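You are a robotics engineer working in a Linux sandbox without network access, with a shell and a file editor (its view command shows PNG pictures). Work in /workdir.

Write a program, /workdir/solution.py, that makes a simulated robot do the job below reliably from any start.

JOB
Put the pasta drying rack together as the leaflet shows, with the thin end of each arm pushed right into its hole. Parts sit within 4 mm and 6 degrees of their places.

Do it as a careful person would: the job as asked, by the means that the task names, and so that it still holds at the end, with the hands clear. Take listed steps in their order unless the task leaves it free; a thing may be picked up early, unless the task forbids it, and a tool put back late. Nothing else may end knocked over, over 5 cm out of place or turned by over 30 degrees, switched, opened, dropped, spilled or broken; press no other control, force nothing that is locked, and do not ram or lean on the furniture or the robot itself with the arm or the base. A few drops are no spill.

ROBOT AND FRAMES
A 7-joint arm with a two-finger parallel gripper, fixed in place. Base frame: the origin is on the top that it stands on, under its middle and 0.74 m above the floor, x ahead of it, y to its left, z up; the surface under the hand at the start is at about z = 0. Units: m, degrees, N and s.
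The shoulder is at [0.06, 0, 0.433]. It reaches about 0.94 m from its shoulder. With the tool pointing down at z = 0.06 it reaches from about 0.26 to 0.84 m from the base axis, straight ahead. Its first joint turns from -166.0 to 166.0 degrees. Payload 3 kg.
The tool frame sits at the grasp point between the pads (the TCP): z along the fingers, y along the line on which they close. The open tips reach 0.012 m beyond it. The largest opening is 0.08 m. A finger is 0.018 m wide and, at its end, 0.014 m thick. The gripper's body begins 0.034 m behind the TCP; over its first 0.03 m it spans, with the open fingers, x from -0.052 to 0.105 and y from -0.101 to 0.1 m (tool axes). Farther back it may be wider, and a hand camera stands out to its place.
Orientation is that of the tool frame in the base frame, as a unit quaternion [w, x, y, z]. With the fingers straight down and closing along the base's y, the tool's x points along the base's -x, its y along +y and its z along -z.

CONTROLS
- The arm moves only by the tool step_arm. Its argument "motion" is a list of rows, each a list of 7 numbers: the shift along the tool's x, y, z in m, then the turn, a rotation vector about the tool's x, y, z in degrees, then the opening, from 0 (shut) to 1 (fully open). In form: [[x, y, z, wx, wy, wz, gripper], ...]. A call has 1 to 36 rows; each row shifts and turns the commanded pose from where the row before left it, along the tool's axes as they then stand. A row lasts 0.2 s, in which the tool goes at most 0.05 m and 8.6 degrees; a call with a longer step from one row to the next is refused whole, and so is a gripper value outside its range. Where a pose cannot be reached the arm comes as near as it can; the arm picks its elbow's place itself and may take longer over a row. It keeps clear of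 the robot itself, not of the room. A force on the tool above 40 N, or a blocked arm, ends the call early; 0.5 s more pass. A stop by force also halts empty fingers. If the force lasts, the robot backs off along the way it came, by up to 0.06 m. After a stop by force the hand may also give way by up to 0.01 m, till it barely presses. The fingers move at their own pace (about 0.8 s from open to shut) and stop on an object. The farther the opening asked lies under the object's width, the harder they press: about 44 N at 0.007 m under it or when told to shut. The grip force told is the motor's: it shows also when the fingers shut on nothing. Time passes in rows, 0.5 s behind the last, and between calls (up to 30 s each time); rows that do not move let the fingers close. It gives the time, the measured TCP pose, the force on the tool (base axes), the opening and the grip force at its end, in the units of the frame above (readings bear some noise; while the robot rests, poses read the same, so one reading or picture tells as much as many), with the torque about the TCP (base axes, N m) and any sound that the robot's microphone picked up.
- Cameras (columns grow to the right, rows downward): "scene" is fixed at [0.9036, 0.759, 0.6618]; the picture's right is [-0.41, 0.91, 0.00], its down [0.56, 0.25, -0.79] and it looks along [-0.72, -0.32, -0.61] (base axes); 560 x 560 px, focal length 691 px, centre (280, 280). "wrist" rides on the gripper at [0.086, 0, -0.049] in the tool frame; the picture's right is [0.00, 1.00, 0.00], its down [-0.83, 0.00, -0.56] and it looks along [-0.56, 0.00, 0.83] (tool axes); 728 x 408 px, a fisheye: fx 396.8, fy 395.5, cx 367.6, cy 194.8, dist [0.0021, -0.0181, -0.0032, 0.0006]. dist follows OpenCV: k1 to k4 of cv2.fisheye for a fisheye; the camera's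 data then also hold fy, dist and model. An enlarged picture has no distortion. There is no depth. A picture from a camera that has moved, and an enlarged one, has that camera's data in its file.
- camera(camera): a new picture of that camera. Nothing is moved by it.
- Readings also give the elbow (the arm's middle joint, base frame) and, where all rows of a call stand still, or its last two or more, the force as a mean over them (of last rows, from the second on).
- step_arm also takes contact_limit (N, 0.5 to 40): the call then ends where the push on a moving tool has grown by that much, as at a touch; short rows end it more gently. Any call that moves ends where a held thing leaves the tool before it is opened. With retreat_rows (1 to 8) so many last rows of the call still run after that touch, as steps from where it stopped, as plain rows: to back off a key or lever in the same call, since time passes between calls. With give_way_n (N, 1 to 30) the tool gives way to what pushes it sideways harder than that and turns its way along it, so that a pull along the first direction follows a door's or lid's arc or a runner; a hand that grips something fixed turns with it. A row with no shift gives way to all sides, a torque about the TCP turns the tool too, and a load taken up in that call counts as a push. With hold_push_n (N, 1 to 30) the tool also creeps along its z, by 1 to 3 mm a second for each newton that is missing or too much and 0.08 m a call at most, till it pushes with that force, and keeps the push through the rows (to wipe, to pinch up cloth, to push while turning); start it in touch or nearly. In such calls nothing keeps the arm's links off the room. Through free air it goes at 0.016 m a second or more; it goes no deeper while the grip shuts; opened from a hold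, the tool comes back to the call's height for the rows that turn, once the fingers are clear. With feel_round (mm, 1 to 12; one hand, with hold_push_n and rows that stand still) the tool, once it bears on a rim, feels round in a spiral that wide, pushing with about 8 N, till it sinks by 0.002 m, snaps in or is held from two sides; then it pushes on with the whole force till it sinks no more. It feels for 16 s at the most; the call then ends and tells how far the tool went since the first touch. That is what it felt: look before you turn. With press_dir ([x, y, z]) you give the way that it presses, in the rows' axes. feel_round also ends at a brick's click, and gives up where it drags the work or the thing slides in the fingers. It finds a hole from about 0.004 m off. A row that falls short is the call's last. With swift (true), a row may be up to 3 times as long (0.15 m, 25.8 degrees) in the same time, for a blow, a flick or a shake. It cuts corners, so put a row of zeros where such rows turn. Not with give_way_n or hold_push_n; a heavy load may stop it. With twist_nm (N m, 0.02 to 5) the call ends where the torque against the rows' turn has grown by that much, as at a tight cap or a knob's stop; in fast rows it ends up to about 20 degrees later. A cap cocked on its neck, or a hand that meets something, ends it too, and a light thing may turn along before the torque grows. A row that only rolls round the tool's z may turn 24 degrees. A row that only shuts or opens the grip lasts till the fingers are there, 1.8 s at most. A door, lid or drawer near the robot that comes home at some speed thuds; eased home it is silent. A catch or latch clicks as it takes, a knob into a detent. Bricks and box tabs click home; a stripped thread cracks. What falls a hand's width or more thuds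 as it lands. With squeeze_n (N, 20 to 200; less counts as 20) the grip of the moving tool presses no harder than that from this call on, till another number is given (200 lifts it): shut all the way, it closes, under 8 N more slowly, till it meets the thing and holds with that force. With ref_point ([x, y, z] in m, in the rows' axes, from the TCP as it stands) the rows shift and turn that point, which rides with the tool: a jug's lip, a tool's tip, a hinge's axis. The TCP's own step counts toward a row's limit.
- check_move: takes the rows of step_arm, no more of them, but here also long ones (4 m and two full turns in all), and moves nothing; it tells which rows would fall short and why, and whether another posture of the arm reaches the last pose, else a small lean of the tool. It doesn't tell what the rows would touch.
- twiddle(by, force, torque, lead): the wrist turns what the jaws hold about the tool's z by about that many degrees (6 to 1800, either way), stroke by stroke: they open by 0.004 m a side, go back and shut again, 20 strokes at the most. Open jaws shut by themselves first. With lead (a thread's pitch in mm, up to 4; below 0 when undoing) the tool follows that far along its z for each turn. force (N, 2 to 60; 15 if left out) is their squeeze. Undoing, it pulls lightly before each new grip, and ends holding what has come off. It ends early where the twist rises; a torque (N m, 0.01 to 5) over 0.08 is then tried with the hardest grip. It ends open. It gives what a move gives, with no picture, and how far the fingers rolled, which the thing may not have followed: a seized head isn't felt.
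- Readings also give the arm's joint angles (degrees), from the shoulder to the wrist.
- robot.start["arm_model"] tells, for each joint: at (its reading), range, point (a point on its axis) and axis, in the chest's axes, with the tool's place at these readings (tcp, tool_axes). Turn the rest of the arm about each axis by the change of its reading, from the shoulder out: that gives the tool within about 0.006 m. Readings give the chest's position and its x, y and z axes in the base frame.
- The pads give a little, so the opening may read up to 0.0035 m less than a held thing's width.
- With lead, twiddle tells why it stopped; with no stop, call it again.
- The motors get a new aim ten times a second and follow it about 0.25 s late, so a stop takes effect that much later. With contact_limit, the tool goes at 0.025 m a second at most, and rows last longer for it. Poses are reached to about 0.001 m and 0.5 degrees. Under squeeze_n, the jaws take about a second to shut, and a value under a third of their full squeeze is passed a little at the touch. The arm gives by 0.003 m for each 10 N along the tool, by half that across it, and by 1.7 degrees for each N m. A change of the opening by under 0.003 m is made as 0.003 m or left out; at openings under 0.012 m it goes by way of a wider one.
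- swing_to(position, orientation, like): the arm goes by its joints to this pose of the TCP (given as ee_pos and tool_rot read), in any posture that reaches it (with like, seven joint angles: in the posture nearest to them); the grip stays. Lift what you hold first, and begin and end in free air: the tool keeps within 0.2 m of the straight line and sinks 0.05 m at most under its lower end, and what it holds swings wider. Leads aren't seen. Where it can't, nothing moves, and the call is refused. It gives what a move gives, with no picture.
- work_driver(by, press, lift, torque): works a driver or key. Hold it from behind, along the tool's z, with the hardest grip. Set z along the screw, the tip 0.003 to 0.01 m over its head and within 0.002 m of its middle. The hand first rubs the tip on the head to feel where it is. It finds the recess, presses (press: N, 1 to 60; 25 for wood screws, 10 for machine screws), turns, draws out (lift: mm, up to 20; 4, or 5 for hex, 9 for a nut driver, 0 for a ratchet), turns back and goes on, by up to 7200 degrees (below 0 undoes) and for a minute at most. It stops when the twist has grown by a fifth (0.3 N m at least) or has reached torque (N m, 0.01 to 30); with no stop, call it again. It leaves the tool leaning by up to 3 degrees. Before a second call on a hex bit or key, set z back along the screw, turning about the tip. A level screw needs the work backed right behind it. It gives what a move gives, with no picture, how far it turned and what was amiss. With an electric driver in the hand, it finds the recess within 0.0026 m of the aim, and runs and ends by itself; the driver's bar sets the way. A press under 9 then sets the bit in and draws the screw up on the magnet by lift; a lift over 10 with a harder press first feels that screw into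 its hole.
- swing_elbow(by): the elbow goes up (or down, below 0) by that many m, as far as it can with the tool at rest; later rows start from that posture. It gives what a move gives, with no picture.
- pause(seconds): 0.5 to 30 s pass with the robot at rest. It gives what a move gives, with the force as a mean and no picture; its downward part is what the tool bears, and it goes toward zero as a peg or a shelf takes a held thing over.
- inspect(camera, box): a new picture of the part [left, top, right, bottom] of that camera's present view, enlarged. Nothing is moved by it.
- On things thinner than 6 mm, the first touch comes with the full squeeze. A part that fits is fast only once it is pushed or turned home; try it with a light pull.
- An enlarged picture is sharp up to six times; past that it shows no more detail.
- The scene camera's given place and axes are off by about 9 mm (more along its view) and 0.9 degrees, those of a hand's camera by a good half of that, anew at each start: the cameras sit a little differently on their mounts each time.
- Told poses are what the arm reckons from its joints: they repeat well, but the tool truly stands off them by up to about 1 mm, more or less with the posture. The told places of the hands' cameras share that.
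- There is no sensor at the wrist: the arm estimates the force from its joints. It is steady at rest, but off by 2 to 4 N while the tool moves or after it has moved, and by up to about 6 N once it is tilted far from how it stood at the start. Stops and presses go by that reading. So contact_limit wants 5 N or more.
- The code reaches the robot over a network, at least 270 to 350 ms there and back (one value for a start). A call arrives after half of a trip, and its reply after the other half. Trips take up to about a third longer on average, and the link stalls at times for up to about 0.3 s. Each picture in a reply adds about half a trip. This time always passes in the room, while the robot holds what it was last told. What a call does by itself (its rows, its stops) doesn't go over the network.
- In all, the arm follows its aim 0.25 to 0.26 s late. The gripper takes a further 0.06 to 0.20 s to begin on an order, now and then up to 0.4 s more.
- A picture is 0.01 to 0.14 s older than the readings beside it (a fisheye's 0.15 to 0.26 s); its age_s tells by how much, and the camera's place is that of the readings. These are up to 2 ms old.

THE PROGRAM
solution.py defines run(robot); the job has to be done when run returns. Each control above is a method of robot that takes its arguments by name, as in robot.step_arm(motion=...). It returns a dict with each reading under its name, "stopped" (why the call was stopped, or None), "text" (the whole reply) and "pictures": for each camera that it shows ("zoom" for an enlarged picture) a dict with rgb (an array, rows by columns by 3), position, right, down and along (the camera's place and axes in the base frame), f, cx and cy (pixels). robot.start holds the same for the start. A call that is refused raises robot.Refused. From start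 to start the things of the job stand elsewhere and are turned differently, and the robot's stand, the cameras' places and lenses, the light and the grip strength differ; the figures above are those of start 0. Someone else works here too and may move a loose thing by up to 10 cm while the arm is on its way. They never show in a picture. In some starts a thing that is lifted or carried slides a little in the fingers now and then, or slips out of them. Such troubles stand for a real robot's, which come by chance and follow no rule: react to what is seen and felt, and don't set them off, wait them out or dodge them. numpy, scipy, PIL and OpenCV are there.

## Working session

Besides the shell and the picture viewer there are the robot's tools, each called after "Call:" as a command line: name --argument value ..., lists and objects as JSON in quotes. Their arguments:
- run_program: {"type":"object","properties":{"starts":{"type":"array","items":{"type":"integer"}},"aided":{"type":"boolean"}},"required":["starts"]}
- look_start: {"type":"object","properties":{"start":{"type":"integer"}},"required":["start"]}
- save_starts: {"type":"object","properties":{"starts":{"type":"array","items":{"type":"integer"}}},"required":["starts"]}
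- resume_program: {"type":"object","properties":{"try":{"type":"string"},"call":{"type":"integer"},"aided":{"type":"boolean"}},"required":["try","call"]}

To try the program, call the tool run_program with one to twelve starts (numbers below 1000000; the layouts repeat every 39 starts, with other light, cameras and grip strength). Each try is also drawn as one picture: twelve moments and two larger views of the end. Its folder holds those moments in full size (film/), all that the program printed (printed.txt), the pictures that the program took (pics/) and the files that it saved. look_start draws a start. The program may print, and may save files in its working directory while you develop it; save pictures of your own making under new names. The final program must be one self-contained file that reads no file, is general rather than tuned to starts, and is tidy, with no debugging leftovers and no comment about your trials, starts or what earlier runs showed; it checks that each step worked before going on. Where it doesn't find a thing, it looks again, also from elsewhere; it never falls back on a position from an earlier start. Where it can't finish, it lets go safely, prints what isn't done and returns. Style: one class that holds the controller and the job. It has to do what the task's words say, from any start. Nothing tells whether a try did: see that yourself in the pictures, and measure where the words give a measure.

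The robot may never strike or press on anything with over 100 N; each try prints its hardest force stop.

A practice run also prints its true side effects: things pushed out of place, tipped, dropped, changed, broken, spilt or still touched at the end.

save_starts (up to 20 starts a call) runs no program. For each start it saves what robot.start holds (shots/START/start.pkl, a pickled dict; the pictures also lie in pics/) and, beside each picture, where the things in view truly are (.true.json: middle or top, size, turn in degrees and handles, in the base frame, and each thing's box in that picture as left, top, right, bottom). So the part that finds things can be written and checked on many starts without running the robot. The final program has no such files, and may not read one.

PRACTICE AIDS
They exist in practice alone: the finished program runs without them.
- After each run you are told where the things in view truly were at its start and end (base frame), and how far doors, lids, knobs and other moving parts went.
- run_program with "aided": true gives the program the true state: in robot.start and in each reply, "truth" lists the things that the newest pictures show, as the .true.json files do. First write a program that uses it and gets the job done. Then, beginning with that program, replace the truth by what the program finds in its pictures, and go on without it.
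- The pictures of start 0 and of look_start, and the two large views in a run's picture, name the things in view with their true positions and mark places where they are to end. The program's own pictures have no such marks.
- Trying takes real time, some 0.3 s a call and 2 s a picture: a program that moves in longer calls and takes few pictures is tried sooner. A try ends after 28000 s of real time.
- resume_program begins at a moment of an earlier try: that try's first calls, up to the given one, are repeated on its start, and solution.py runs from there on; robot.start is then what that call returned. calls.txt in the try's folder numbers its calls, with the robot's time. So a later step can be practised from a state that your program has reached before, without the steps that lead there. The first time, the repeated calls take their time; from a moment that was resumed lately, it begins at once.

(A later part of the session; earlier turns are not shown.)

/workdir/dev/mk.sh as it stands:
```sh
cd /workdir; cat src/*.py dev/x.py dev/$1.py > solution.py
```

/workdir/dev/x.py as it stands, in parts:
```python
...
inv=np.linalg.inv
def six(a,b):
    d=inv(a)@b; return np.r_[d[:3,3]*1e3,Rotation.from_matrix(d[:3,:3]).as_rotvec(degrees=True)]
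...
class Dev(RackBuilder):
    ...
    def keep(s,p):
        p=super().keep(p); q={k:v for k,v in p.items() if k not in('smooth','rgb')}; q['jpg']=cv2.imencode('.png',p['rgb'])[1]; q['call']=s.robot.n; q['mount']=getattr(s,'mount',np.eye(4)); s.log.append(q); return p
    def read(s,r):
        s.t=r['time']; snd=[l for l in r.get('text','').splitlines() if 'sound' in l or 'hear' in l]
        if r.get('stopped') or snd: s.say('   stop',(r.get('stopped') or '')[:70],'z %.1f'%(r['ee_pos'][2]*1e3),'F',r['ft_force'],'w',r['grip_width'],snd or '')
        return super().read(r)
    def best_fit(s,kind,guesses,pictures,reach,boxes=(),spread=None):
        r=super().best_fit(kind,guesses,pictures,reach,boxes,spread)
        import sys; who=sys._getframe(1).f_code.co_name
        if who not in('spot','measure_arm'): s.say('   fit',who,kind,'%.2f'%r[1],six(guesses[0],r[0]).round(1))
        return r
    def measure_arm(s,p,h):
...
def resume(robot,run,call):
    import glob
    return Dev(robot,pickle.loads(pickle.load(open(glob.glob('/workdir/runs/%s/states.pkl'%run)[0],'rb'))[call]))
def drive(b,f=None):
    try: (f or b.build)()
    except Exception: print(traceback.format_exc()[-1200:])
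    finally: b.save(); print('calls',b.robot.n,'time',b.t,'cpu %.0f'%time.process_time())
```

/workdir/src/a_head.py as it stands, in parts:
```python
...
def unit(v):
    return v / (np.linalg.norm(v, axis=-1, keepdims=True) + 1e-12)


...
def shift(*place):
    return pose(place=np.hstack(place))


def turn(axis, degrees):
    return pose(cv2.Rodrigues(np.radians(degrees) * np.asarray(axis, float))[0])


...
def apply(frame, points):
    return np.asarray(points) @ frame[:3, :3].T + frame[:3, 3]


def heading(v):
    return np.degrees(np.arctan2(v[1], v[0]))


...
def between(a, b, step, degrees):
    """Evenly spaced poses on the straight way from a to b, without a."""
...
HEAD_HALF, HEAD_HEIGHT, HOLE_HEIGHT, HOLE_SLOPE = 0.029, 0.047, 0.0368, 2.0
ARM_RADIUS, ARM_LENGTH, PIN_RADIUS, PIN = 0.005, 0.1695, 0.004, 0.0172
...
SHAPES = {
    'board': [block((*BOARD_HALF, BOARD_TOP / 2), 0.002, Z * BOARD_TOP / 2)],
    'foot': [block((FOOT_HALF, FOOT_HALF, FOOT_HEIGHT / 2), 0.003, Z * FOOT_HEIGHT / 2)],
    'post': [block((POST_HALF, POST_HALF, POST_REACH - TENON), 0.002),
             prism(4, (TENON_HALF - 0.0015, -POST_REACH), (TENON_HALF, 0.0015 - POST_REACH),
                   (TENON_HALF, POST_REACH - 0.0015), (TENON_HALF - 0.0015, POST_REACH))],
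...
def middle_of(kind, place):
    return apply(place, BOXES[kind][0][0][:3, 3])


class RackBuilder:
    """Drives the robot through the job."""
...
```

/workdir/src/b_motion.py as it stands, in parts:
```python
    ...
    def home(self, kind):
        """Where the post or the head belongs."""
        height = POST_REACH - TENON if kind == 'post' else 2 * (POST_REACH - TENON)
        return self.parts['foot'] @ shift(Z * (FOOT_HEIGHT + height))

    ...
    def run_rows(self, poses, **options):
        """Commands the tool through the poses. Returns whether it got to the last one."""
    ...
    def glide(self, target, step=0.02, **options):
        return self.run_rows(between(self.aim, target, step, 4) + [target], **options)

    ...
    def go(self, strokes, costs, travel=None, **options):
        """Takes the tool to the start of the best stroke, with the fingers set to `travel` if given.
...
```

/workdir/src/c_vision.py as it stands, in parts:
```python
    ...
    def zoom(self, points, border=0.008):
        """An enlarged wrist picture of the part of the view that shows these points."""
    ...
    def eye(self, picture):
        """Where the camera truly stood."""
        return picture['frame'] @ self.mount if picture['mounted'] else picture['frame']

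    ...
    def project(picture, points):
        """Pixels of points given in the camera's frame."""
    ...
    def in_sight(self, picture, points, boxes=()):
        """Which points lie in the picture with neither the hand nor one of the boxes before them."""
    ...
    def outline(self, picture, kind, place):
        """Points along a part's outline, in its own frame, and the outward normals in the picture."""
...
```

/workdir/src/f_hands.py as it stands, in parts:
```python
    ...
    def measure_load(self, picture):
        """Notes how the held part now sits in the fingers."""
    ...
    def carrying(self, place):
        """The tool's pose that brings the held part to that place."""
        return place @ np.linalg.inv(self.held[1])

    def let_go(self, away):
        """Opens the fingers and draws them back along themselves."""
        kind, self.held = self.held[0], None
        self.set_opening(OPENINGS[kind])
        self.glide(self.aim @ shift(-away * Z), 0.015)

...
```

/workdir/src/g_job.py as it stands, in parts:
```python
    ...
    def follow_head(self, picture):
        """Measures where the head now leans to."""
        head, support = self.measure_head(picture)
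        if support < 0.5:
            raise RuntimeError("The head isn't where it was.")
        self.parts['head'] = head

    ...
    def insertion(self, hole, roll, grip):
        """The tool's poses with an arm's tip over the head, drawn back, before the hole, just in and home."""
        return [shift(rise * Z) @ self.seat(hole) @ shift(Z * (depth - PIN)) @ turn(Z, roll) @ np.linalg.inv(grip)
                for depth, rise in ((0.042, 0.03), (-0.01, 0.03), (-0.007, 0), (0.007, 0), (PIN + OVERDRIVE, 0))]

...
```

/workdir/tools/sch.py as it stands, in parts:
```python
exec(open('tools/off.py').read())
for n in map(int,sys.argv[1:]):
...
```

```bash
cd /workdir; cut -c1-190 runs/017_start9/trace.txt | grep -v "   arm [0-9] out.* sup 0.[0-4]" | head -120
```

```text
[0 0s p1] take_stock
[8 15s p5]    stock ['foot', 'post', 'head'] 8 fixed set() set() mount [ -1.1  -0.9 -10.4   0.2  -0.1   0. ]
[8 15s p5] take_hold post
[11 32s p6]    fit take_hold post 0.95 [ 0.9  0.9 -0.5  0.1 -0.1 -0. ]
[14 38s p6]    held True 0.0255 [21.  0. 10.  0. 76.  0.]
[15 40s p6] mount_post
[17 43s p7]    fit mount_post foot 0.92 [-0.2 -0.9  0.1  0.  -0.   0.2]
[20 49s p8]    fit measure_load post 0.96 [-0.5  0.6  0.  -0.2 -0.3  0. ]
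[20 49s p8] press_on
[22 56s p8]    stop stopped in row 20: the force on the tool changed by as much as was ask z 159.2 F [-3.2, 0.7, -3.7] w 0.0255 
[25 61s p8] check_rack
[29 68s p9]    fit measure_head head 0.05 [-0.4  1.  -0.   0.1 -0.1 -0.4]
[29 68s p9]    fit check_rack post 0.97 [ 0.1  0.8  0.5 -0.1  0.   0. ]
[29 68s p9] take_hold head
[32 73s p10]    fit take_hold head 0.93 [-0.2  0.9  0.  -0.  -0.  -0.1]
[35 80s p10]    held True 0.0577 [ -0.   0.  31. 180.   0.   0.]
[36 82s p10] mount_head
[39 86s p11]    fit measure_load head 0.92 [ 0.6 -0.4  0.   0.1  0.1 -0.1]
[39 86s p11]    fit mount_head post 0.92 [ 0.4  1.1 -0.1  0.2  0.1  0.2]
[39 86s p11] press_on
[41 94s p11]    stop stopped in row 21: the force on the tool changed by as much as was ask z 257.4 F [0.2, 0.4, 1.2] w 0.0577 
[44 98s p11] check_rack
[47 102s p12]    fit measure_head head 0.83 [ 0.4  0.4  0.1  0.   0.1 -0.1]
[47 102s p12]    arm 0 out 0.0 sup 0.53
[47 102s p12]    plan [ 0.24 -0.04]>6 [-0.14 -0.04]>2 [ 0.15 -0.05]>4 [ 0.19 -0.04]>0 [-0.23 -0.04]>7 [-0.19 -0.04]>3 [ 0.28 -0.04]>5* [-0.28 -0.04]>1
[47 102s p12] take_hold arm
[51 116s p13]    fit take_hold arm 0.92 [ 0.3  0.5  1.2  0.2 -0.1  0. ]
[54 123s p13]    held True 0.0084 [154.   0.  37.   0.  80.   0.]
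[55 125s p13] set_aside
[58 130s p14]    fit measure_load arm 0.95 [-0.2  0.7 -0.8 -0.1  0.5  0. ]
[60 134s p14]    stop stopped in row 8: the force on the tool changed by as much as was aske z 15.1 F [1.6, 0.5, 2.2] w 0.0084 
[62 138s p14]    plan [ 0.24 -0.04]>2 [ 0.19 -0.04]>6 [-0.14 -0.04]>4 [ 0.15 -0.05]>0 [-0.23 -0.04]>1 [-0.28 -0.04]>7 [-0.06 -0.32]>3 [-0.19 -0.04]>5
[62 138s p14] take_hold arm
[65 148s p15]    fit take_hold arm 0.96 [-0.   0.3  0.   0.1  0.   0. ]
[68 154s p15]    held True 0.0088 [63.  0. 23.  0. 72.  0.]
[69 156s p15] mount_arm
[72 162s p16]    fit measure_load arm 0.99 [ 2.5  0.8  0.5 -0.2  2.7 -0. ]
[72 162s p16]    fit measure_head head 0.90 [-0.   0.2 -0.2 -0.1  0.  -0. ]
[75 168s p17]    fit measure_head head 0.57 [ 0.3 -3.  -1.5 -0.2 -0.   0.1]
[75 168s p17] push_home 2
[79 175s p18]    fit measure_head head 0.79 [-0.3  4.1  1.   0.2  0.  -0.1]
[79 175s p18]    arm 2 out 4.4 sup 0.98
[79 175s p18] push_again 2
[79 175s p18] take_hold arm
[81 177s p19]    fit take_hold arm 0.66 [-0.9 -0.1  0.  -0.1  0.3 -0. ]
[84 184s p19]    held True 0.0088 [63.  0. 23.  0. 72.  0.]
[84 184s p19] push_home 2
[88 189s p20]    fit measure_head head 0.87 [-0.1 -0.5  0.2  0.1  0.  -0. ]
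[88 189s p20]    arm 2 out 4.3 sup 0.95
[88 189s p20] push_again 2
[88 189s p20] take_hold arm
[90 191s p21]    fit take_hold arm 0.65 [-0.9 -0.   0.  -0.   0.3 -0. ]
[93 197s p21]    held True 0.0088 [62.  0. 23.  0. 72.  0.]
[93 197s p21] push_home 2
[97 203s p22]    fit measure_head head 0.87 [-0.  -0.1  0.   0.   0.   0. ]
[97 203s p22]    arm 2 out 4.0 sup 0.95
[97 203s p22] push_again 2
[97 203s p22] take_hold arm
[99 205s p23]    fit take_hold arm 0.77 [-1.   0.2  0.  -0.4  0.3 -0. ]
[102 212s p23]    held True 0.0088 [62.  0. 23.  0. 72.  0.]
[102 212s p23] push_home 2
[106 216s p24]    fit measure_head head 0.88 [-0.2  0.1  0.4  0.1  0.   0. ]
[106 216s p24]    arm 2 out -0.0 sup 0.96
[106 216s p24]    plan [ 0.19 -0.04]>6 [-0.14 -0.04]>4 [ 0.15 -0.05]>0 [-0.23 -0.04]>1 [-0.28 -0.04]>3 [-0.06 -0.32]>7 [-0.19 -0.04]>5
[106 216s p24] take_hold arm
[109 226s p25]    fit take_hold arm 0.93 [-0.2  0.6 -0.4  0.1  0.1  0. ]
[112 233s p25]    held True 0.0088 [63.  0. 24.  0. 72.  0.]
[113 235s p25] mount_arm
[116 239s p26]    fit measure_load arm 0.98 [ 1.7  0.7  0.2 -0.1  2.8  0. ]
[116 239s p26]    fit measure_head head 0.70 [ 1.4 -0.6  0.1 -0.1 -0.2 -0. ]
[119 244s p27]    fit measure_head head 0.54 [-0.3  1.1  0.4 -0.3 -0.1  0. ]
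[119 244s p27] push_home 6
[123 251s p28]    fit measure_head head 0.64 [ 0.1 -0.8 -0.5  0.1  0.  -0. ]
[123 251s p28]    arm 6 out 6.8 sup 0.93
[123 251s p28] push_again 6
[123 251s p28] take_hold arm
[125 253s p29]    fit take_hold arm 0.64 [-1.  -0.3  0.  -0.1  0.4  0. ]
[128 260s p29]    held True 0.0088 [63.  0. 23.  0. 72.  0.]
[128 260s p29] push_home 6
[132 265s p30]    fit measure_head head 0.65 [-0.   0.3 -0.3  0.1  0.  -0. ]
[132 265s p30]    arm 6 out 5.4 sup 0.95
[132 265s p30] push_again 6
[132 265s p30] take_hold arm
[134 268s p31]    fit take_hold arm 0.64 [-1.1 -0.4  0.5  0.2  0.4  0. ]
[137 274s p31]    held True 0.0088 [62.  0. 23.  0. 72.  0.]
[137 274s p31] push_home 6
[141 280s p32]    fit measure_head head 0.65 [ 0.2 -0.2  0.1 -0.   0.  -0. ]
[141 280s p32]    arm 6 out 5.3 sup 0.95
[141 280s p32] push_again 6
[141 280s p32] take_hold arm
[143 282s p33]    fit take_hold arm 0.66 [-1.1 -0.   0.1  0.1  0.4 -0. ]
[146 288s p33]    held True 0.0088 [62.  0. 23.  0. 72.  0.]
[146 288s p33] push_home 6
[150 294s p34]    fit measure_head head 0.66 [ 0.1  0.  -0.1  0.   0.   0. ]
[150 294s p34]    arm 6 out 5.5 sup 0.95
[150 294s p34] push_again 6
[150 294s p34] take_hold arm
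[152 296s p35]    fit take_hold arm 0.65 [-1.  -0.1 -0.7 -0.1  0.4 -0. ]
[155 303s p35]    held True 0.0088 [62.  0. 23.  0. 72.  0.]
[155 303s p35] push_home 6
[159 308s p36]    fit measure_head head 0.66 [ 0.   0.1  0.  -0.1 -0.  -0. ]
[159 308s p36]    arm 6 out 5.4 sup 0.94
[159 308s p36] push_again 6
[159 308s p36] take_hold arm
[161 310s p37]    fit take_hold arm 0.66 [-1.1 -0.3  0.  -0.1  0.4 -0. ]
[164 317s p37]    held True 0.0088 [62.  0. 23.  0. 72.  0.]
[164 317s p37] push_home 6
[168 322s p38]    fit measure_head head 0.66 [ 0. -0. -0.  0.  0.  0.]
[168 322s p38]    arm 6 out 5.5 sup 0.96
[168 322s p38] push_again 6
[168 322s p38] take_hold arm
[170 324s p39]    fit take_hold arm 0.65 [-1.1 -0.1 -0.6 -0.1  0.4  0. ]
[173 331s p39]    held True 0.0088 [62.  0. 22.  0. 72.  0.]
[173 331s p39] push_home 6
[177 336s p40]    fit measure_head head 0.64 [ 0.1  0.   0.  -0.   0.  -0. ]
[177 336s p40]    arm 6 out 5.5 sup 0.95
[177 336s p40] push_again 6
[177 336s p40] take_hold arm
[179 338s p41]    fit take_hold arm 0.70 [-1.1 -0.3 -0.5  0.1  0.4  0. ]
[182 345s p41]    held True 0.0088 [62.  0. 23.  0. 72.  0.]
```

```bash
cd /workdir; python - <<'E'
def sub(f,a,b):
    s=open(f).read(); assert s.count(a)==1,(f,a,s.count(a)); open(f,'w').write(s.replace(a,b))
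sub('dev/x.py',"""        import sys; who=sys._getframe(1).f_code.co_name
""","""        import sys; who=sys._getframe(1).f_code.co_name
        if r[1]>0.45 and who!='spot' or who not in('spot','measure_arm'): s.log[-1].setdefault('fits',[]).append((kind,r[0],r[1]))
""")
E
cat >> tools/off.py <<'E'
def load(run):
    d=glob.glob('/workdir/runs/%s*'%run)[0]; L=pickle.load(open(d+'/log.pkl','rb')); S=pickle.load(open(d+'/states.pkl','rb'))
    for p in L:
        p['rgb']=cv2.imdecode(p['jpg'],1); p['smooth']=cv2.GaussianBlur(p['rgb'].astype(np.float32),(0,0),0.8)
    def at(call):
        b=RackBuilder.__new__(RackBuilder); b.__dict__.update(pickle.loads(S[max(c for c in S if c<=call)])); return b
    return L,at
def draw(b,p,fits,size=None):
    im=p['rgb'][...,::-1].copy(); im=np.clip(im*(200/np.percentile(im,95)),0,255).astype(np.uint8); k=1
    if size: k=size/im.shape[0]; im=cv2.resize(im,None,fx=k,fy=k,interpolation=cv2.INTER_AREA)
    for kind,place,*_ in fits:
        pts,n=b.outline(p,kind,place); P=apply(place,pts); ok=b.in_sight(dict(p,load=None if p['load'] and p['load'][0]==kind else p['load']),P)
        px=(b.project(p,apply(inv(b.eye(p)),P))+0.5)*k-0.5
        for q,o in zip(px,ok):
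            if np.abs(q).max()<5000: cv2.circle(im,tuple(np.round(q).astype(int).tolist()),1 if o else 0,((0,255,0) if kind!='arm' else (255,80,0)) if o else (0,0,255),-1)
    return im
def montage(ims,cols,f='out/a.png'):
    h=max(i.shape[0] for i in ims); w=max(i.shape[1] for i in ims); rows=-(-len(ims)//cols); M=np.zeros((rows*h,cols*w,3),np.uint8)
    for k,i in enumerate(ims): M[k//cols*h:k//cols*h+i.shape[0],k%cols*w:k%cols*w+i.shape[1]]=i
    cv2.imwrite(f,M)
E
cat > tools/lg.py <<'E'
exec(open('tools/off.py').read())
L,at=load(sys.argv[1]); ims=[]
for i in map(int,sys.argv[4:]):
    p=L[i-1]; b=at(p['call']); b.mount=p['mount'] if p['call']>9 else at(12).mount
    im=draw(b,p,p.get('fits',[]),int(sys.argv[3])); cv2.putText(im,str(i),(4,16),0,0.55,(0,255,255),1); ims.append(im)
montage(ims,int(sys.argv[2]))
E
python tools/lg.py 017 3 380 16 17 18 26 27 28
```

```text
(no output)
```

View /workdir/out/a.png

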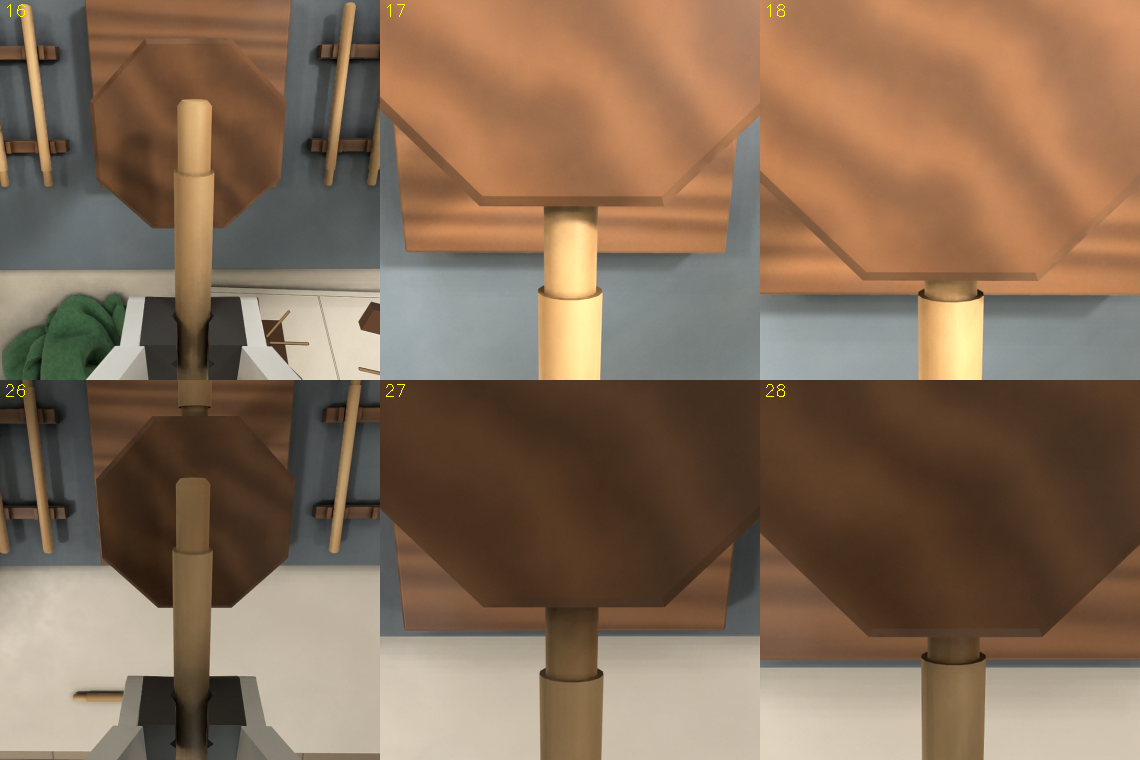

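```bash
cd /workdir; cat dev/e10.py dev/e11.py | cut -c1-260; for r in 013 014 015; do echo == $r; cut -c1-170 runs/${r}_*/printed.txt | head -24; done
```

```text
def run(robot):
    b=resume(robot,13); b.loud=True
    seat=b.seat_; t=seat@inv(b.held[1]); d=seat[:3,2]
    print('dir',d)
    for x in (-0.017,-0.014,-0.01,-0.005,-0.002,0,0.002,0.004):
        ok=b.glide(shift(x*d)@t,0.001); print(x,(inv(seat)@b.tool@b.held[1])[:3,3]*1e3,b.reply['torque'])
        if x in(-0.017,-0.005,0,0.004): b.szoom(seat[:3,3],0.14); b.zoom(np.vstack([apply(b.parts['head'],SHAPES['head'][0]),b.tool[:3,3]]),0.003)
    b.tr('head','arm','foot'); b.log.pop()
    b.glide(t,0.001); b.set_opening(0.024); b.glide(b.aim@shift(0,0,-0.03))
    b.szoom(seat[:3,3],0.14); b.zoom(np.vstack([apply(b.parts['head'],SHAPES['head'][0]),b.tool[:3,3]]),0.003)
    b.tr('head','arm','foot'); b.log.pop()
    b.save()
def run(robot):
    b=resume(robot,13); b.loud=True
    seat=b.seat_; t=seat@inv(b.held[1]); d=seat[:3,2]; b.aim=shift(0.004*d)@t
    def look():
        b.szoom(seat[:3,3],0.14); b.zoom(np.vstack([apply(b.parts['head'],SHAPES['head'][0]),b.tool[:3,3]]),0.003)
        b.tr('head','arm','foot'); b.log.pop()
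    for x in (0.006,0.008,0.011,0.014):
        ok=b.glide(shift(x*d)@t,0.001); print(x,(inv(seat)@b.tool@b.held[1])[:3,3]*1e3,b.reply['torque'])
        if x in(0.008,0.014): look()
    b.glide(t,0.001); look()
    b.glide(shift(-0.008*d)@t,0.001); look()
    b.glide(shift(0.003*d)@t,0.001)
    b.set_opening(0.024); b.glide(b.aim@shift(0,0,-0.03))
    look()
    robot.pause(seconds=20); look()
    b.save()
== 013
   t 117.8 z 131.4 off [-0.3 -0.3 -0.6] F [-0.8 -0.5  0.5] w 0.0088  taken 
hole 2 0 [ -5.6  24.2  -4.  107.6 -10.6  56.3 -47.7]
   t 126.3 z 275.2 off [-0.35 -0.02 -0.5 ] F [ 1.4 -0.2  0.4] w 0.0088   
in hand [-0.08 -0.06 -0.19 -0.12  1.05 -0.  ] 0.9849624060150376
head [-0.51 -0.62  2.95  0.1  -0.02  0.09] 0.9814814814814815
== 014
   t 127.8 z 275.3 off [-0.05 -0.02 -0.4 ] F [ 1.3 -0.1  0.3] w 0.0088  5.07 times; it has an f, cx and cy of its own 
dir [-0.7  -0.7  -0.12]
   t 130.8 z 274.6 off [-0.51  0.15 -0.1 ] F [ 2.2 -0.5 -0.1] w 0.0088   
-0.017 [ -0.04   0.69 -16.74] [0.05, 0.22, 0.06]
   t 133.6 z 274.5 off [-0.11  0.16  0.17] F [1.1 0.  0.1] w 0.0088   
-0.014 [  0.19   0.42 -14.06] [0.03, 0.11, 0.13]
   t 135.4 z 274.1 off [-0.21 -0.22  0.25] F [ 1.5 -0.4  1.3] w 0.0088   
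-0.01 [ 0.32  0.22 -9.73] [0.24, 0.18, 0.11]
   t 137.5 z 273.7 off [0.09 0.5  0.46] F [ 2.6 -0.8  0.4] w 0.0088   
-0.005 [ 0.25  0.54 -5.48] [0.19, 0.27, 0.15]
   t 140.2 z 273.4 off [0.49 0.01 0.53] F [ 1.7 -1.   0.1] w 0.0088   
-0.002 [ 0.51 -0.11 -2.41] [0.09, 0.26, 0.12]
   t 141.7 z 273.0 off [0.28 1.02 0.38] F [ 2.3 -0.6  0.6] w 0.0088   
0 [ 0.1   0.76 -0.97] [0.04, 0.24, 0.12]
   t 144.2 z 272.7 off [0.08 0.63 0.32] F [ 2.3 -1.2  0.5] w 0.0088   
0.002 [0.1  0.63 1.45] [0.23, 0.23, 0.1]
   t 145.6 z 272.5 off [0.38 0.03 0.36] F [ 1.5 -0.8  0.6] w 0.0088   
0.004 [ 0.35 -0.02  3.66] [0.17, 0.02, 0.11]
head [([0.558, -0.22, 0.25], -44.0, 1)]
arm [([0.626, -0.151, 0.271], 45.0, 16)]
foot [([0.561, -0.217, 0.029], -45.0, 0)]
   t 149.1 z 273.3 off [-0.32  0.02  0.68] F [-0.2 -0.4  1.3] w 0.0088   
   t 150.7 z 273.2 off [0.78 0.32 0.58] F [-0.3 -0.5  1. ] w 0.0238   
   t 152.2 z 302.7 off [-0.13  0.66  0.83] F [-0.4 -0.9  0.3] w 0.0238   
== 015
   t 147.1 z 272.5 off [-20.25 -20.32  -3.2 ] F [ 1.6 -1.1  0.5] w 0.0088  taken 
   t 148.7 z 272.4 off [0.68 0.54 0.51] F [1.1 0.6 2.4] w 0.0088   
0.006 [0.43 0.13 5.08] [-0.02, 0.04, 0.08]
   t 150.2 z 272.6 off [0.78 0.35 0.95] F [1.5 0.6 1.4] w 0.0088   
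0.008 [ 0.88 -0.08  7.09] [-0.07, 0.09, 0.12]
head [([0.556, -0.222, 0.25], -44.0, 2)]
arm [([0.624, -0.154, 0.271], 45.0, 16)]
foot [([0.561, -0.217, 0.029], -45.0, 0)]
   t 153.4 z 272.9 off [0.78 0.86 1.62] F [1.8 1.1 0.5] w 0.0088   
0.011 [1.49 0.28 9.65] [-0.08, 0.07, 0.07]
   t 155.1 z 272.8 off [1.38 1.57 1.89] F [1.2 3.3 3.4] w 0.0088   
0.014 [ 1.83  0.46 11.71] [-0.22, 0.08, 0.16]
head [([0.552, -0.225, 0.25], -45.0, 3)]
arm [([0.62, -0.157, 0.272], 45.0, 16)]
foot [([0.561, -0.217, 0.029], -45.0, 0)]
   t 160.6 z 273.2 off [0.08 0.42 0.58] F [ 0.9 -0.9  1. ] w 0.0088   
head [([0.561, -0.217, 0.25], -44.0, 1)]
arm [([0.629, -0.148, 0.272], 45.0, 16)]
foot [([0.561, -0.217, 0.029], -45.0, 0)]
   t 164.8 z 273.9 off [-0.21  0.19  0.3 ] F [ 0.6 -1.1  0.1] w 0.0088   
head [([0.563, -0.213, 0.25], -45.0, 1)]
arm [([0.634, -0.143, 0.273], 45.0, 16)]
foot [([0.561, -0.217, 0.029], -45.0, 0)]
   t 169.7 z 273.0 off [0.18 0.53 0.74] F [ 1.5  0.9 -0.1] w 0.0088   
```

```bash
cd /workdir; cat >> dev/x.py <<'E'
def tr(b,label=''):
    r=b.robot.camera(camera='scene'); b.scene=r['pictures']['scene']; T=r['truth']
    f=[t for t in T if t['name']=='rack foot'][0]; c=np.array(f['centre']); out=[]
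    for t in T:
        if t['name'] in('rack head','rack arm') and t['centre'][2]>0.1:
            v=np.array(t['centre'])-c; out.append('%s r%.1f@%.0f z%.0f %s'%(t['name'][5],np.hypot(*v[:2])*1e3,heading(v),t['centre'][2]*1e3,t['foot_top_z'] if 'arm' in t['name'] else t['yaw']))
    print(label,*out)
def szoom(b,P,size):
    c=b.scene; v=np.array(P)-c['position']; z=v@c['along']; u=v@c['right']/z*c['f']+c['cx']+14; w=v@c['down']/z*c['f']+c['cy']; h=size/2/z*c['f']
    u=np.clip(u,h,560-h); w=np.clip(w,h,560-h); b.keep(b.robot.inspect(camera='scene',box=[float(x) for x in(u-h,w-h,u+h,w+h)])['pictures']['zoom'])
E
cat > dev/f1.py <<'E'
def run(robot):
    b=resume(robot,'017_start9',69)
    def f():
        hole=2
        b.go([b.insertion(hole,0,b.held[1])],[0],opening=0.022,loaded=3)
        picture=b.zoom(np.vstack([apply(b.parts['head'], SHAPES['head'][0]), b.tool[:3, 3]]), 0.006)
        prior=b.held[1]; b.measure_load(picture); b.follow_head(picture); tr(b,'over')
        for g in (prior,b.held[1]):
            a=b.tool@g; print('model',middle_of('arm',a)*1e3,'tip z %.1f tail z %.1f'%(a[2,3]*1e3,apply(a,-ARM_LENGTH*Z)[2]*1e3))
        _, back, before, just_in, _ = b.insertion(hole, 0, b.held[1])
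        b.run_rows(between(b.aim, back, 0.015, 4) + between(back, before, 0.01, 4) + [before]); tr(b,'before')
        seat=b.seat(hole); t=b.carrying(seat); d=seat[:3,2]; print('seat z',seat[2,3])
        for x in (-0.017,-0.014,-0.01,-0.005,0,0.004,0.008,0.012):
            b.glide(shift(x*d)@t,0.002); tr(b,'%.0f tip %s'%(x*1e3,(inv(seat)@b.tool@b.held[1])[:3,3]*1e3))
            if x in(-0.017,0,0.012): szoom(b,seat[:3,3],0.14)
        b.let_go(0.035); tr(b,'released')
    drive(b,f)
E
sh dev/mk.sh f1
```

```text
(no output)
```

Call:
resume_program --try "017_start9" --call 69 --aided true

```text
start 9: the program ran to its end; ended at 189 s after 28 calls; force stops 0; side effects: none; picture: runs/018_start9/film.png
truly, at the start (base frame, m): rack foot middle [0.561, -0.217, 0.029], turned -45.0 degrees; rack post middle [0.55, 0.013, 0.025], turned 44.0 degrees; rack head middle [0.767, -0.214, 0.036], turned -48.0 degrees; rack arm middle [0.462, -0.112, 0.029], turned -135.0 degrees; rack arm middle [0.43, -0.08, 0.029], turned -135.0 degrees; rack arm middle [0.398, -0.048, 0.029], turned -135.0 degrees; rack arm middle [0.366, -0.017, 0.029], turned -135.0 degrees; rack arm middle [0.668, -0.316, 0.029], turned -135.0 degrees; rack arm middle [0.7, -0.348, 0.029], turned -135.0 degrees; rack arm middle [0.732, -0.379, 0.029], turned -135.0 degrees; rack arm middle [0.764, -0.411, 0.029], turned -135.0 degrees; drying rack board middle [0.597, -0.181, 0.014], turned -45.0 degrees; drying rack leaflet middle [0.65, 0.162, 0.133], turned -47.0 degrees
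truly, at the end (base frame, m): rack foot middle [0.561, -0.217, 0.029], turned -45.0 degrees; rack post middle [0.562, -0.217, 0.136], turned 45.0 degrees; rack head middle [0.562, -0.218, 0.25], turned -45.0 degrees; rack arm middle [0.462, -0.112, 0.029], turned -135.0 degrees; rack arm middle [0.43, -0.08, 0.029], turned -135.0 degrees; rack arm middle [0.398, -0.048, 0.029], turned -135.0 degrees; rack arm middle [0.366, -0.017, 0.029], turned -135.0 degrees; rack arm middle [0.668, -0.316, 0.029], turned -135.0 degrees; rack arm middle [0.7, -0.348, 0.029], turned -135.0 degrees; rack arm middle [0.633, -0.145, 0.26], turned 45.0 degrees; rack arm middle [0.324, -0.369, 0.005], turned -45.0 degrees; drying rack board middle [0.597, -0.182, 0.014], turned -45.0 degrees; drying rack leaflet middle [0.65, 0.162, 0.133], turned -47.0 degrees; green t-shirt middle [0.901, -0.076, 0.032], its own corners (two of the hem, then the upper outer ends) [[0.848, -0.135, 0.001], [0.893, -0.078, 0.001], [1.005, -0.111, 0.001], [0.808, -0.061, 0.001]], the middle of its top edge [0.976, -0.033, 0.005], 21% lying open
over h r1.0@-90 z250 -45.0 a r70.7@45 z292 [0.285, 0.3]
model [ 611.69 -166.95  294.58] tip z 291.7 tail z 297.5
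model [ 610.96 -167.    293.15] tip z 294.1 tail z 292.2
before h r1.0@-90 z250 -45.0 a r120.2@45 z265 [0.258, 0.273]
seat z 0.26245493113178137
-17 tip [  0.02  -0.16 -17.06] h r1.0@-90 z250 -45.0 a r113.8@45 z265 [0.258, 0.273]
-14 tip [ -0.17   0.34 -13.87] h r2.0@-90 z250 -45.0 a r110.3@45 z265 [0.257, 0.273]
-10 tip [ -0.44  -0.5  -10.18] h r3.6@-124 z250 -45.0 a r106.8@45 z265 [0.257, 0.272]
-5 tip [-0.07 -0.56 -5.03] h r5.8@-121 z250 -45.0 a r101.8@44 z265 [0.257, 0.272]
0 tip [ 0.19 -0.06 -0.3 ] h r6.4@-129 z250 -45.0 a r96.9@45 z265 [0.257, 0.272]
4 tip [0.01 0.02 3.18] h r9.2@-131 z250 -45.0 a r93.3@45 z265 [0.257, 0.272]
8 tip [ 0.46 -0.17  6.75] h r12.8@-129 z250 -45.0 a r89.8@45 z265 [0.257, 0.273]
12 tip [0.86 0.33 9.92] h r14.9@-132 z250 -45.0 a r87.0@45 z265 [0.258, 0.273]
released h r1.4@-45 z250 -45.0 a r101.8@45 z260 [0.252, 0.268]
calls 97 time 188.7 cpu 2
```

```bash
cd /workdir; cat tools/hole.py | cut -c1-200; python - <<'E'
exec(open('tools/off.py').read())
L,at=load('018'); montage([cv2.resize(np.clip(p['rgb'][...,::-1]*2.0,0,255).astype(np.uint8),(400,400),interpolation=cv2.INTER_AREA) for p in L[1:4]],3)
E
```

```text
exec(open('tools/off.py').read())
b=builder(9); L=[b.keep(p) for p in pickle.load(open('runs/006_start9/log.pkl','rb'))]
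for p in L: p['width']=0.08
FLAT=(0.005,0.005,0.0003,0.05,0.05,3); LY=(0.0003,0.005,0.005,3,0.05,0.05)
t=time.time()
r=b.fit([('foot',b.parts['foot'],FLAT),('post',b.parts['post'],LY),('head',b.parts['head'],FLAT)]+[('arm',a,(0.0005,0.005,0.005,3,0.1,0)) for a in b.loose_arms],[L[i] for i in (0,2,4,6,8,10,12,13,14,1
print(time.time()-t,b.mount[:3,3]*1e3,Rotation.from_matrix(b.mount[:3,:3]).as_rotvec(degrees=True))
for p,s in r: print(p[:3,3]*1e3,round(heading(p[:3,0] if abs(p[2,2])>.5 else p[:3,2]),2),round(s,2))
pickle.dump((b.mount,[p for p,_ in r]),open('out/cal9.pkl','wb'))
ims=[]
for i,h in ((19,None),(20,None)):
    (H,s),=b.fit([('head',r[2][0],(0.002,0.002,0.002,0.3,0.3,2))],[L[i]],0.002); print(H[:3,3]*1e3,s)
    v=np.linalg.inv(H)@b.eye(L[i]); k0=int(round(heading(v[:3,3])/45))
    for k in (k0-1,k0,k0+1):
        U,V=np.meshgrid(np.arange(-130,130)*1e-4,0.05-np.arange(260)*1e-4)
        P=apply(np.linalg.inv(b.eye(L[i]))@H@turn(Z,45*k),np.stack([U*0+HEAD_HALF,U,V],-1)); uv=np.float32(b.project(L[i],P))
        im=cv2.remap(L[i]['rgb'][:,:,::-1],uv[...,0],uv[...,1],cv2.INTER_CUBIC); im=np.clip(im*1.8,0,255).astype(np.uint8)
        im[::50,::3]=(0,255,0); im[::3,30::50]=(0,255,0); ims.append(im)
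cv2.imwrite('out/a.png',np.hstack(ims))
```

View /workdir/out/a.png

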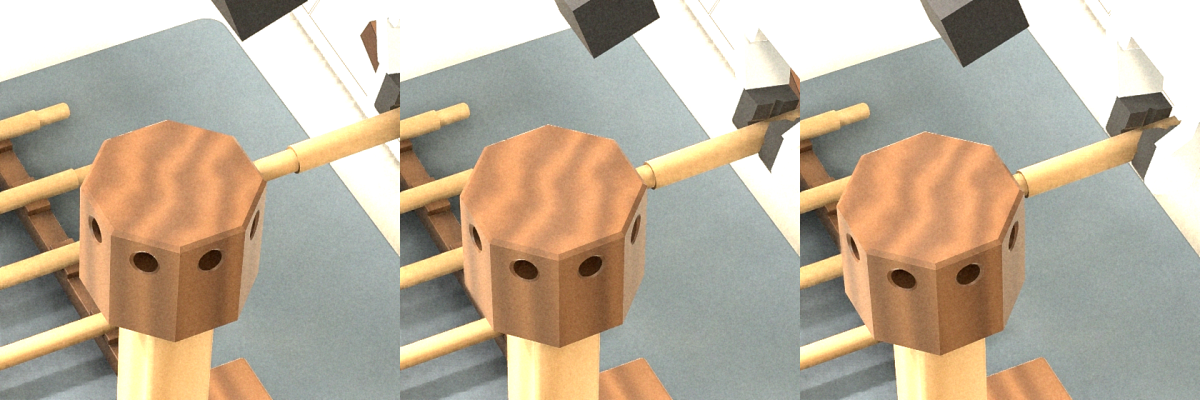

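```bash
cd /workdir; cat > dev/f2.py <<'E'
def rel(b,d):
    T=b.robot.camera(camera='scene')['truth']; g=lambda n:[np.array(t['centre']) for t in T if t['name']=='rack '+n and (n=='foot' or t['centre'][2]>0.1)][0]
    u=-unit(d*[1,1,0]); return '%.0f/%.0f'%((g('arm')-g('head'))@u*1e3-96.6,(g('foot')-g('head'))@u*1e3)
def run(robot):
    b=resume(robot,'017_start9',69)
    def f():
        hole=2
        b.go([b.insertion(hole,0,b.held[1])],[0],opening=0.022,loaded=3)
        for slope,dz in ((7,0),(5,0),(3.5,0),(9,0),(11,0),(5,1),(5,-1),(7,1),(7,-1),(2,0)):
            picture=b.zoom(np.vstack([apply(b.parts['head'], SHAPES['head'][0]), b.tool[:3, 3]]), 0.006)
            g=b.held[1]; b.measure_load(picture); b.follow_head(picture)
            seat=shift(dz*1e-3*Z)@b.seat(hole)@shift(-PIN*Z)@turn(Y,HOLE_SLOPE-slope)@shift(PIN*Z); t=b.carrying(seat); d=seat[:3,2]
            over, back, *_ = b.insertion(hole, 0, b.held[1]); before=shift(-0.024*d)@t
            b.run_rows(between(b.aim, back, 0.015, 4) + between(back, before, 0.01, 4) + [before]); out=[]
            for x in (-0.01,-0.004,0,0.004):
                b.glide(shift(x*d)@t,0.002); out.append(rel(b,d))
            print(slope,dz,'slip',six(g,b.held[1])[[0,4]],'short/lean',*out)
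            b.glide(shift(-0.04*d)@t,0.003); b.glide(back); b.glide(over)
    drive(b,f)
E
sh dev/mk.sh f2
```

```text
(no output)
```

Call:
resume_program --try "017_start9" --call 69 --aided true

```text
start 9: the program ran to its end; ended at 261 s after 68 calls; force stops 0; side effects: dr arm6 is still touched; dr head does not stay where it was left; picture: runs/019_start9/film.png
truly, at the start (base frame, m): rack foot middle [0.561, -0.217, 0.029], turned -45.0 degrees; rack post middle [0.55, 0.013, 0.025], turned 44.0 degrees; rack head middle [0.767, -0.214, 0.036], turned -48.0 degrees; rack arm middle [0.462, -0.112, 0.029], turned -135.0 degrees; rack arm middle [0.43, -0.08, 0.029], turned -135.0 degrees; rack arm middle [0.398, -0.048, 0.029], turned -135.0 degrees; rack arm middle [0.366, -0.017, 0.029], turned -135.0 degrees; rack arm middle [0.668, -0.316, 0.029], turned -135.0 degrees; rack arm middle [0.7, -0.348, 0.029], turned -135.0 degrees; rack arm middle [0.732, -0.379, 0.029], turned -135.0 degrees; rack arm middle [0.764, -0.411, 0.029], turned -135.0 degrees; drying rack board middle [0.597, -0.181, 0.014], turned -45.0 degrees; drying rack leaflet middle [0.65, 0.162, 0.133], turned -47.0 degrees
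truly, at the end (base frame, m): rack foot middle [0.574, -0.205, 0.029], turned -45.0 degrees; rack post middle [0.566, -0.214, 0.157], turned 45.0 degrees; rack head middle [0.543, -0.237, 0.275], turned -45.0 degrees; rack arm middle [0.462, -0.112, 0.029], turned -135.0 degrees; rack arm middle [0.43, -0.08, 0.029], turned -135.0 degrees; rack arm middle [0.398, -0.048, 0.029], turned -135.0 degrees; rack arm middle [0.366, -0.017, 0.029], turned -135.0 degrees; rack arm middle [0.668, -0.316, 0.029], turned -135.0 degrees; rack arm middle [0.7, -0.348, 0.029], turned -135.0 degrees; rack arm middle [0.613, -0.167, 0.3], turned 45.0 degrees; rack arm middle [0.324, -0.369, 0.005], turned -45.0 degrees; drying rack board middle [0.597, -0.181, 0.014], turned -45.0 degrees; drying rack leaflet middle [0.65, 0.162, 0.133], turned -47.0 degrees; green t-shirt middle [0.901, -0.076, 0.032], its own corners (two of the hem, then the upper outer ends) [[0.848, -0.135, 0.001], [0.893, -0.078, 0.001], [1.005, -0.111, 0.001], [0.808, -0.061, 0.001]], the middle of its top edge [0.976, -0.033, 0.005], 21% lying open
7 0 slip [5.54 5.46] short/lean 14/5 8/5 4/5 2/6
5 0 slip [0.74 2.03] short/lean 13/2 3/-1 1/1 0/4
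3.5 0 slip [0.28 0.6 ] short/lean 10/-1 5/-1 1/1 1/4
9 0 slip [0.21 0.68] short/lean 9/-1 4/0 2/1 0/5
11 0 slip [0.14 0.43] short/lean 9/1 5/3 5/6 3/8
Traceback (most recent call last):
  File "solution.py", line 1354, in drive
    try: (f or b.build)()
         ~~~~~~~~~~~~~~^^
  File "solution.py", line 1377, in f
    g=b.held[1]; b.measure_load(picture); b.follow_head(picture)
                 ~~~~~~~~~~~~~~^^^^^^^^^
  File "solution.py", line 976, in measure_load
    raise RuntimeError(f"It isn't clear how the {kind} sits in the fingers.")
RuntimeError: It isn't clear how the arm sits in the fingers.

calls 137 time 259.9 cpu 3
```

```bash
cd /workdir; cat tools/leaf.py | cut -c1-220; ls out; ls runs
```

```text
import cv2, json, numpy as np, glob
d='runs/004_start9/pics/'
c=np.array([0.65,0.162]); y=np.radians(-47)
ex=np.array([np.cos(y),np.sin(y),0]); ey=np.array([-np.sin(y),np.cos(y),0])
o=np.array([c[0],c[1],0])-ey*0.0965
up=(ey*0.15+np.array([0,0,0.265])); up/=np.linalg.norm(up)
W,H=1600,1200
u,v=np.meshgrid(np.linspace(-0.23,0.23,W),np.linspace(0.33,-0.015,H))
P=o+u[...,None]*ex+v[...,None]*up
out=np.zeros((H,W,3),np.uint8)
for k in [1,2,4,5,3]:
    im=cv2.imread(d+'%03d_zoom.png'%k); j=json.load(open(d+'%03d_zoom.json'%k))
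    Q=P-np.array(j['position']); z=Q@np.array(j['along'])
    x=(Q@np.array(j['right'])/z*j['f']+j['cx']).astype(np.float32); yy=(Q@np.array(j['down'])/z*j['f']+j['cy']).astype(np.float32)
    m=(x>0)&(x<559)&(yy>0)&(yy<559)
    out[m]=cv2.remap(im,x,yy,cv2.INTER_CUBIC)[m]
cv2.imwrite('out/a.png',np.clip(out*1.5,0,255).astype(np.uint8))
a.png
cal9.pkl
leaf.png
s0.txt
s1.txt
s2.txt
scenes0.png
scenes12.png
scenes24.png
scenes36.png
t1.png
003_start9
004_start9
005_start9
006_start9
007_start9
008_start9
009_start9
010_start9
011_start9
012_start9
013_start9
014_start9
015_start9
016_start0
016_start18
016_start26
016_start29
016_start33
016_start34
016_start4
017_start9
018_start9
019_start9
```

```bash
cd /workdir; python tools/leaf.py; python -c "
import cv2
im=cv2.imread('out/a.png'); cv2.imwrite('out/a.png',cv2.resize(im,None,fx=0.7,fy=0.7,interpolation=cv2.INTER_AREA))"
```

```text
(no output)
```

View /workdir/out/a.png

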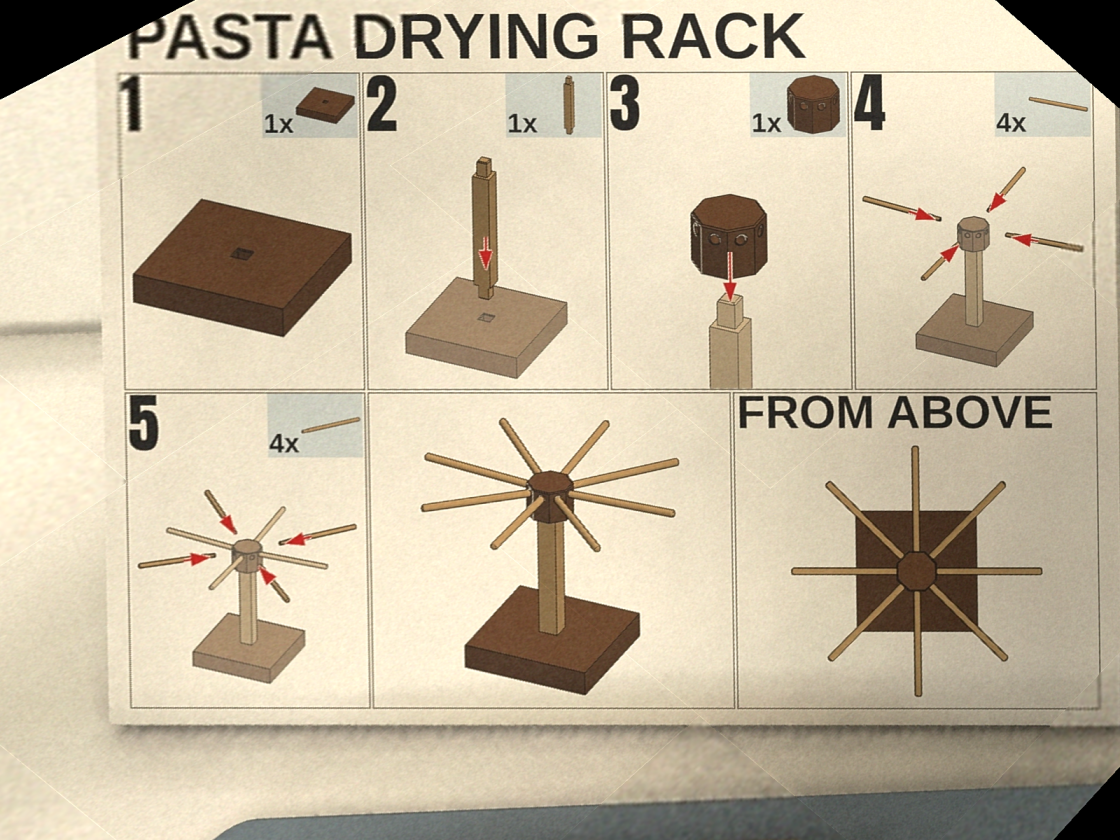

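```bash
cd /workdir; cat > tools/gap.py <<'E'
exec(open('tools/off.py').read())
L,at=load(sys.argv[1]); ims=[]
for arg in sys.argv[2:]:
    i,hole=map(int,arg.split(':'))
    p=L[i-1]; b=at(p['call']); b.mount=p['mount']
    h=b.home('head'); 
    head,sup=b.best_fit('head',[shift(0.004*w)@h for w in (0*X,X,Y,-X,-Y)],[p],0.002,spread=(0.003,0.003,0.0001,0.1,0.1,2)); b.parts['head']=head
    out=np.arange(0.016,-0.002,-0.0001); ang=np.radians(np.arange(-70,71,2))
    pts=np.stack(np.broadcast_arrays(ARM_RADIUS*np.cos(ang),ARM_RADIUS*np.sin(ang),-PIN-out[:,None]),-1)
    px=np.float32(b.project(p,apply(inv(b.eye(p))@b.seat(hole),pts)))
    s=cv2.remap(p['smooth'],px[...,0],px[...,1],cv2.INTER_LINEAR); l=np.log(s+5)
    g=np.abs(l[4:]-l[:-4]).mean((1,2)); o=out[2:-2]
    pk=[(round(o[k]*1e3,1),round(float(g[k]),2)) for k in range(1,len(g)-1) if g[k]>g[k-1] and g[k]>=g[k+1] and g[k]>0.04]
    print(i,'sup %.2f'%sup,six(h,head).round(1),[(float(a),c) for a,c in pk])
    ims.append(cv2.resize(np.clip(s[::-1,:,::-1]*200/s.max(),0,255).astype(np.uint8),(100,270)))
montage(ims,12)
E
python tools/gap.py 017 17:2 18:2 20:2 24:2 26:2 27:6 28:6 30:6 40:6
```

```text
17 sup 0.89 [-0.1 -3.6  0.1  0.   0.  -0.1] [(14.3, 0.52), (13.3, 0.15), (7.8, 0.09), (2.8, 0.14), (1.6, 0.15), (0.9, 0.24), (-0.5, 0.2)]
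18 sup 0.82 [ 0.4  1.6 -0.  -0.   0.  -0.1] [(4.1, 0.75), (3.1, 0.25), (1.5, 0.17), (0.0, 0.11)]
20 sup 0.87 [ 0.4  1.1 -0.  -0.   0.  -0.2] [(4.0, 0.79), (3.2, 0.28), (1.7, 0.08), (1.1, 0.16), (-0.4, 0.18)]
24 sup 0.87 [ 0.2  1.1  0.   0.   0.  -0.1] [(3.0, 0.99), (2.4, 0.36), (1.6, 0.08), (1.0, 0.14), (-0.4, 0.18)]
26 sup 0.70 [ 1.5  0.6  0.1 -0.  -0.  -0.1] [(9.9, 2.38), (3.2, 0.68), (2.7, 0.35), (1.6, 0.05), (0.6, 0.17)]
27 sup 0.50 [ 1.2  1.7  0.1 -0.  -0.  -0.1] [(12.0, 0.6), (11.6, 0.21), (10.9, 0.23), (5.6, 0.14), (4.8, 0.07), (3.0, 0.05), (1.9, 0.04), (1.1, 0.18)]
28 sup 0.64 [ 1.3  0.9 -0.  -0.   0.  -0.2] [(5.0, 0.81), (4.0, 0.18), (1.4, 0.12), (-0.1, 0.09)]
30 sup 0.64 [ 1.2  1.3 -0.   0.  -0.  -0.2] [(5.1, 0.77), (4.3, 0.26), (2.1, 0.04), (1.0, 0.12), (-0.4, 0.1)]
40 sup 0.64 [ 1.7  1.3 -0.   0.  -0.  -0.1] [(5.2, 0.8), (4.4, 0.25), (1.0, 0.13), (-0.4, 0.09)]
```

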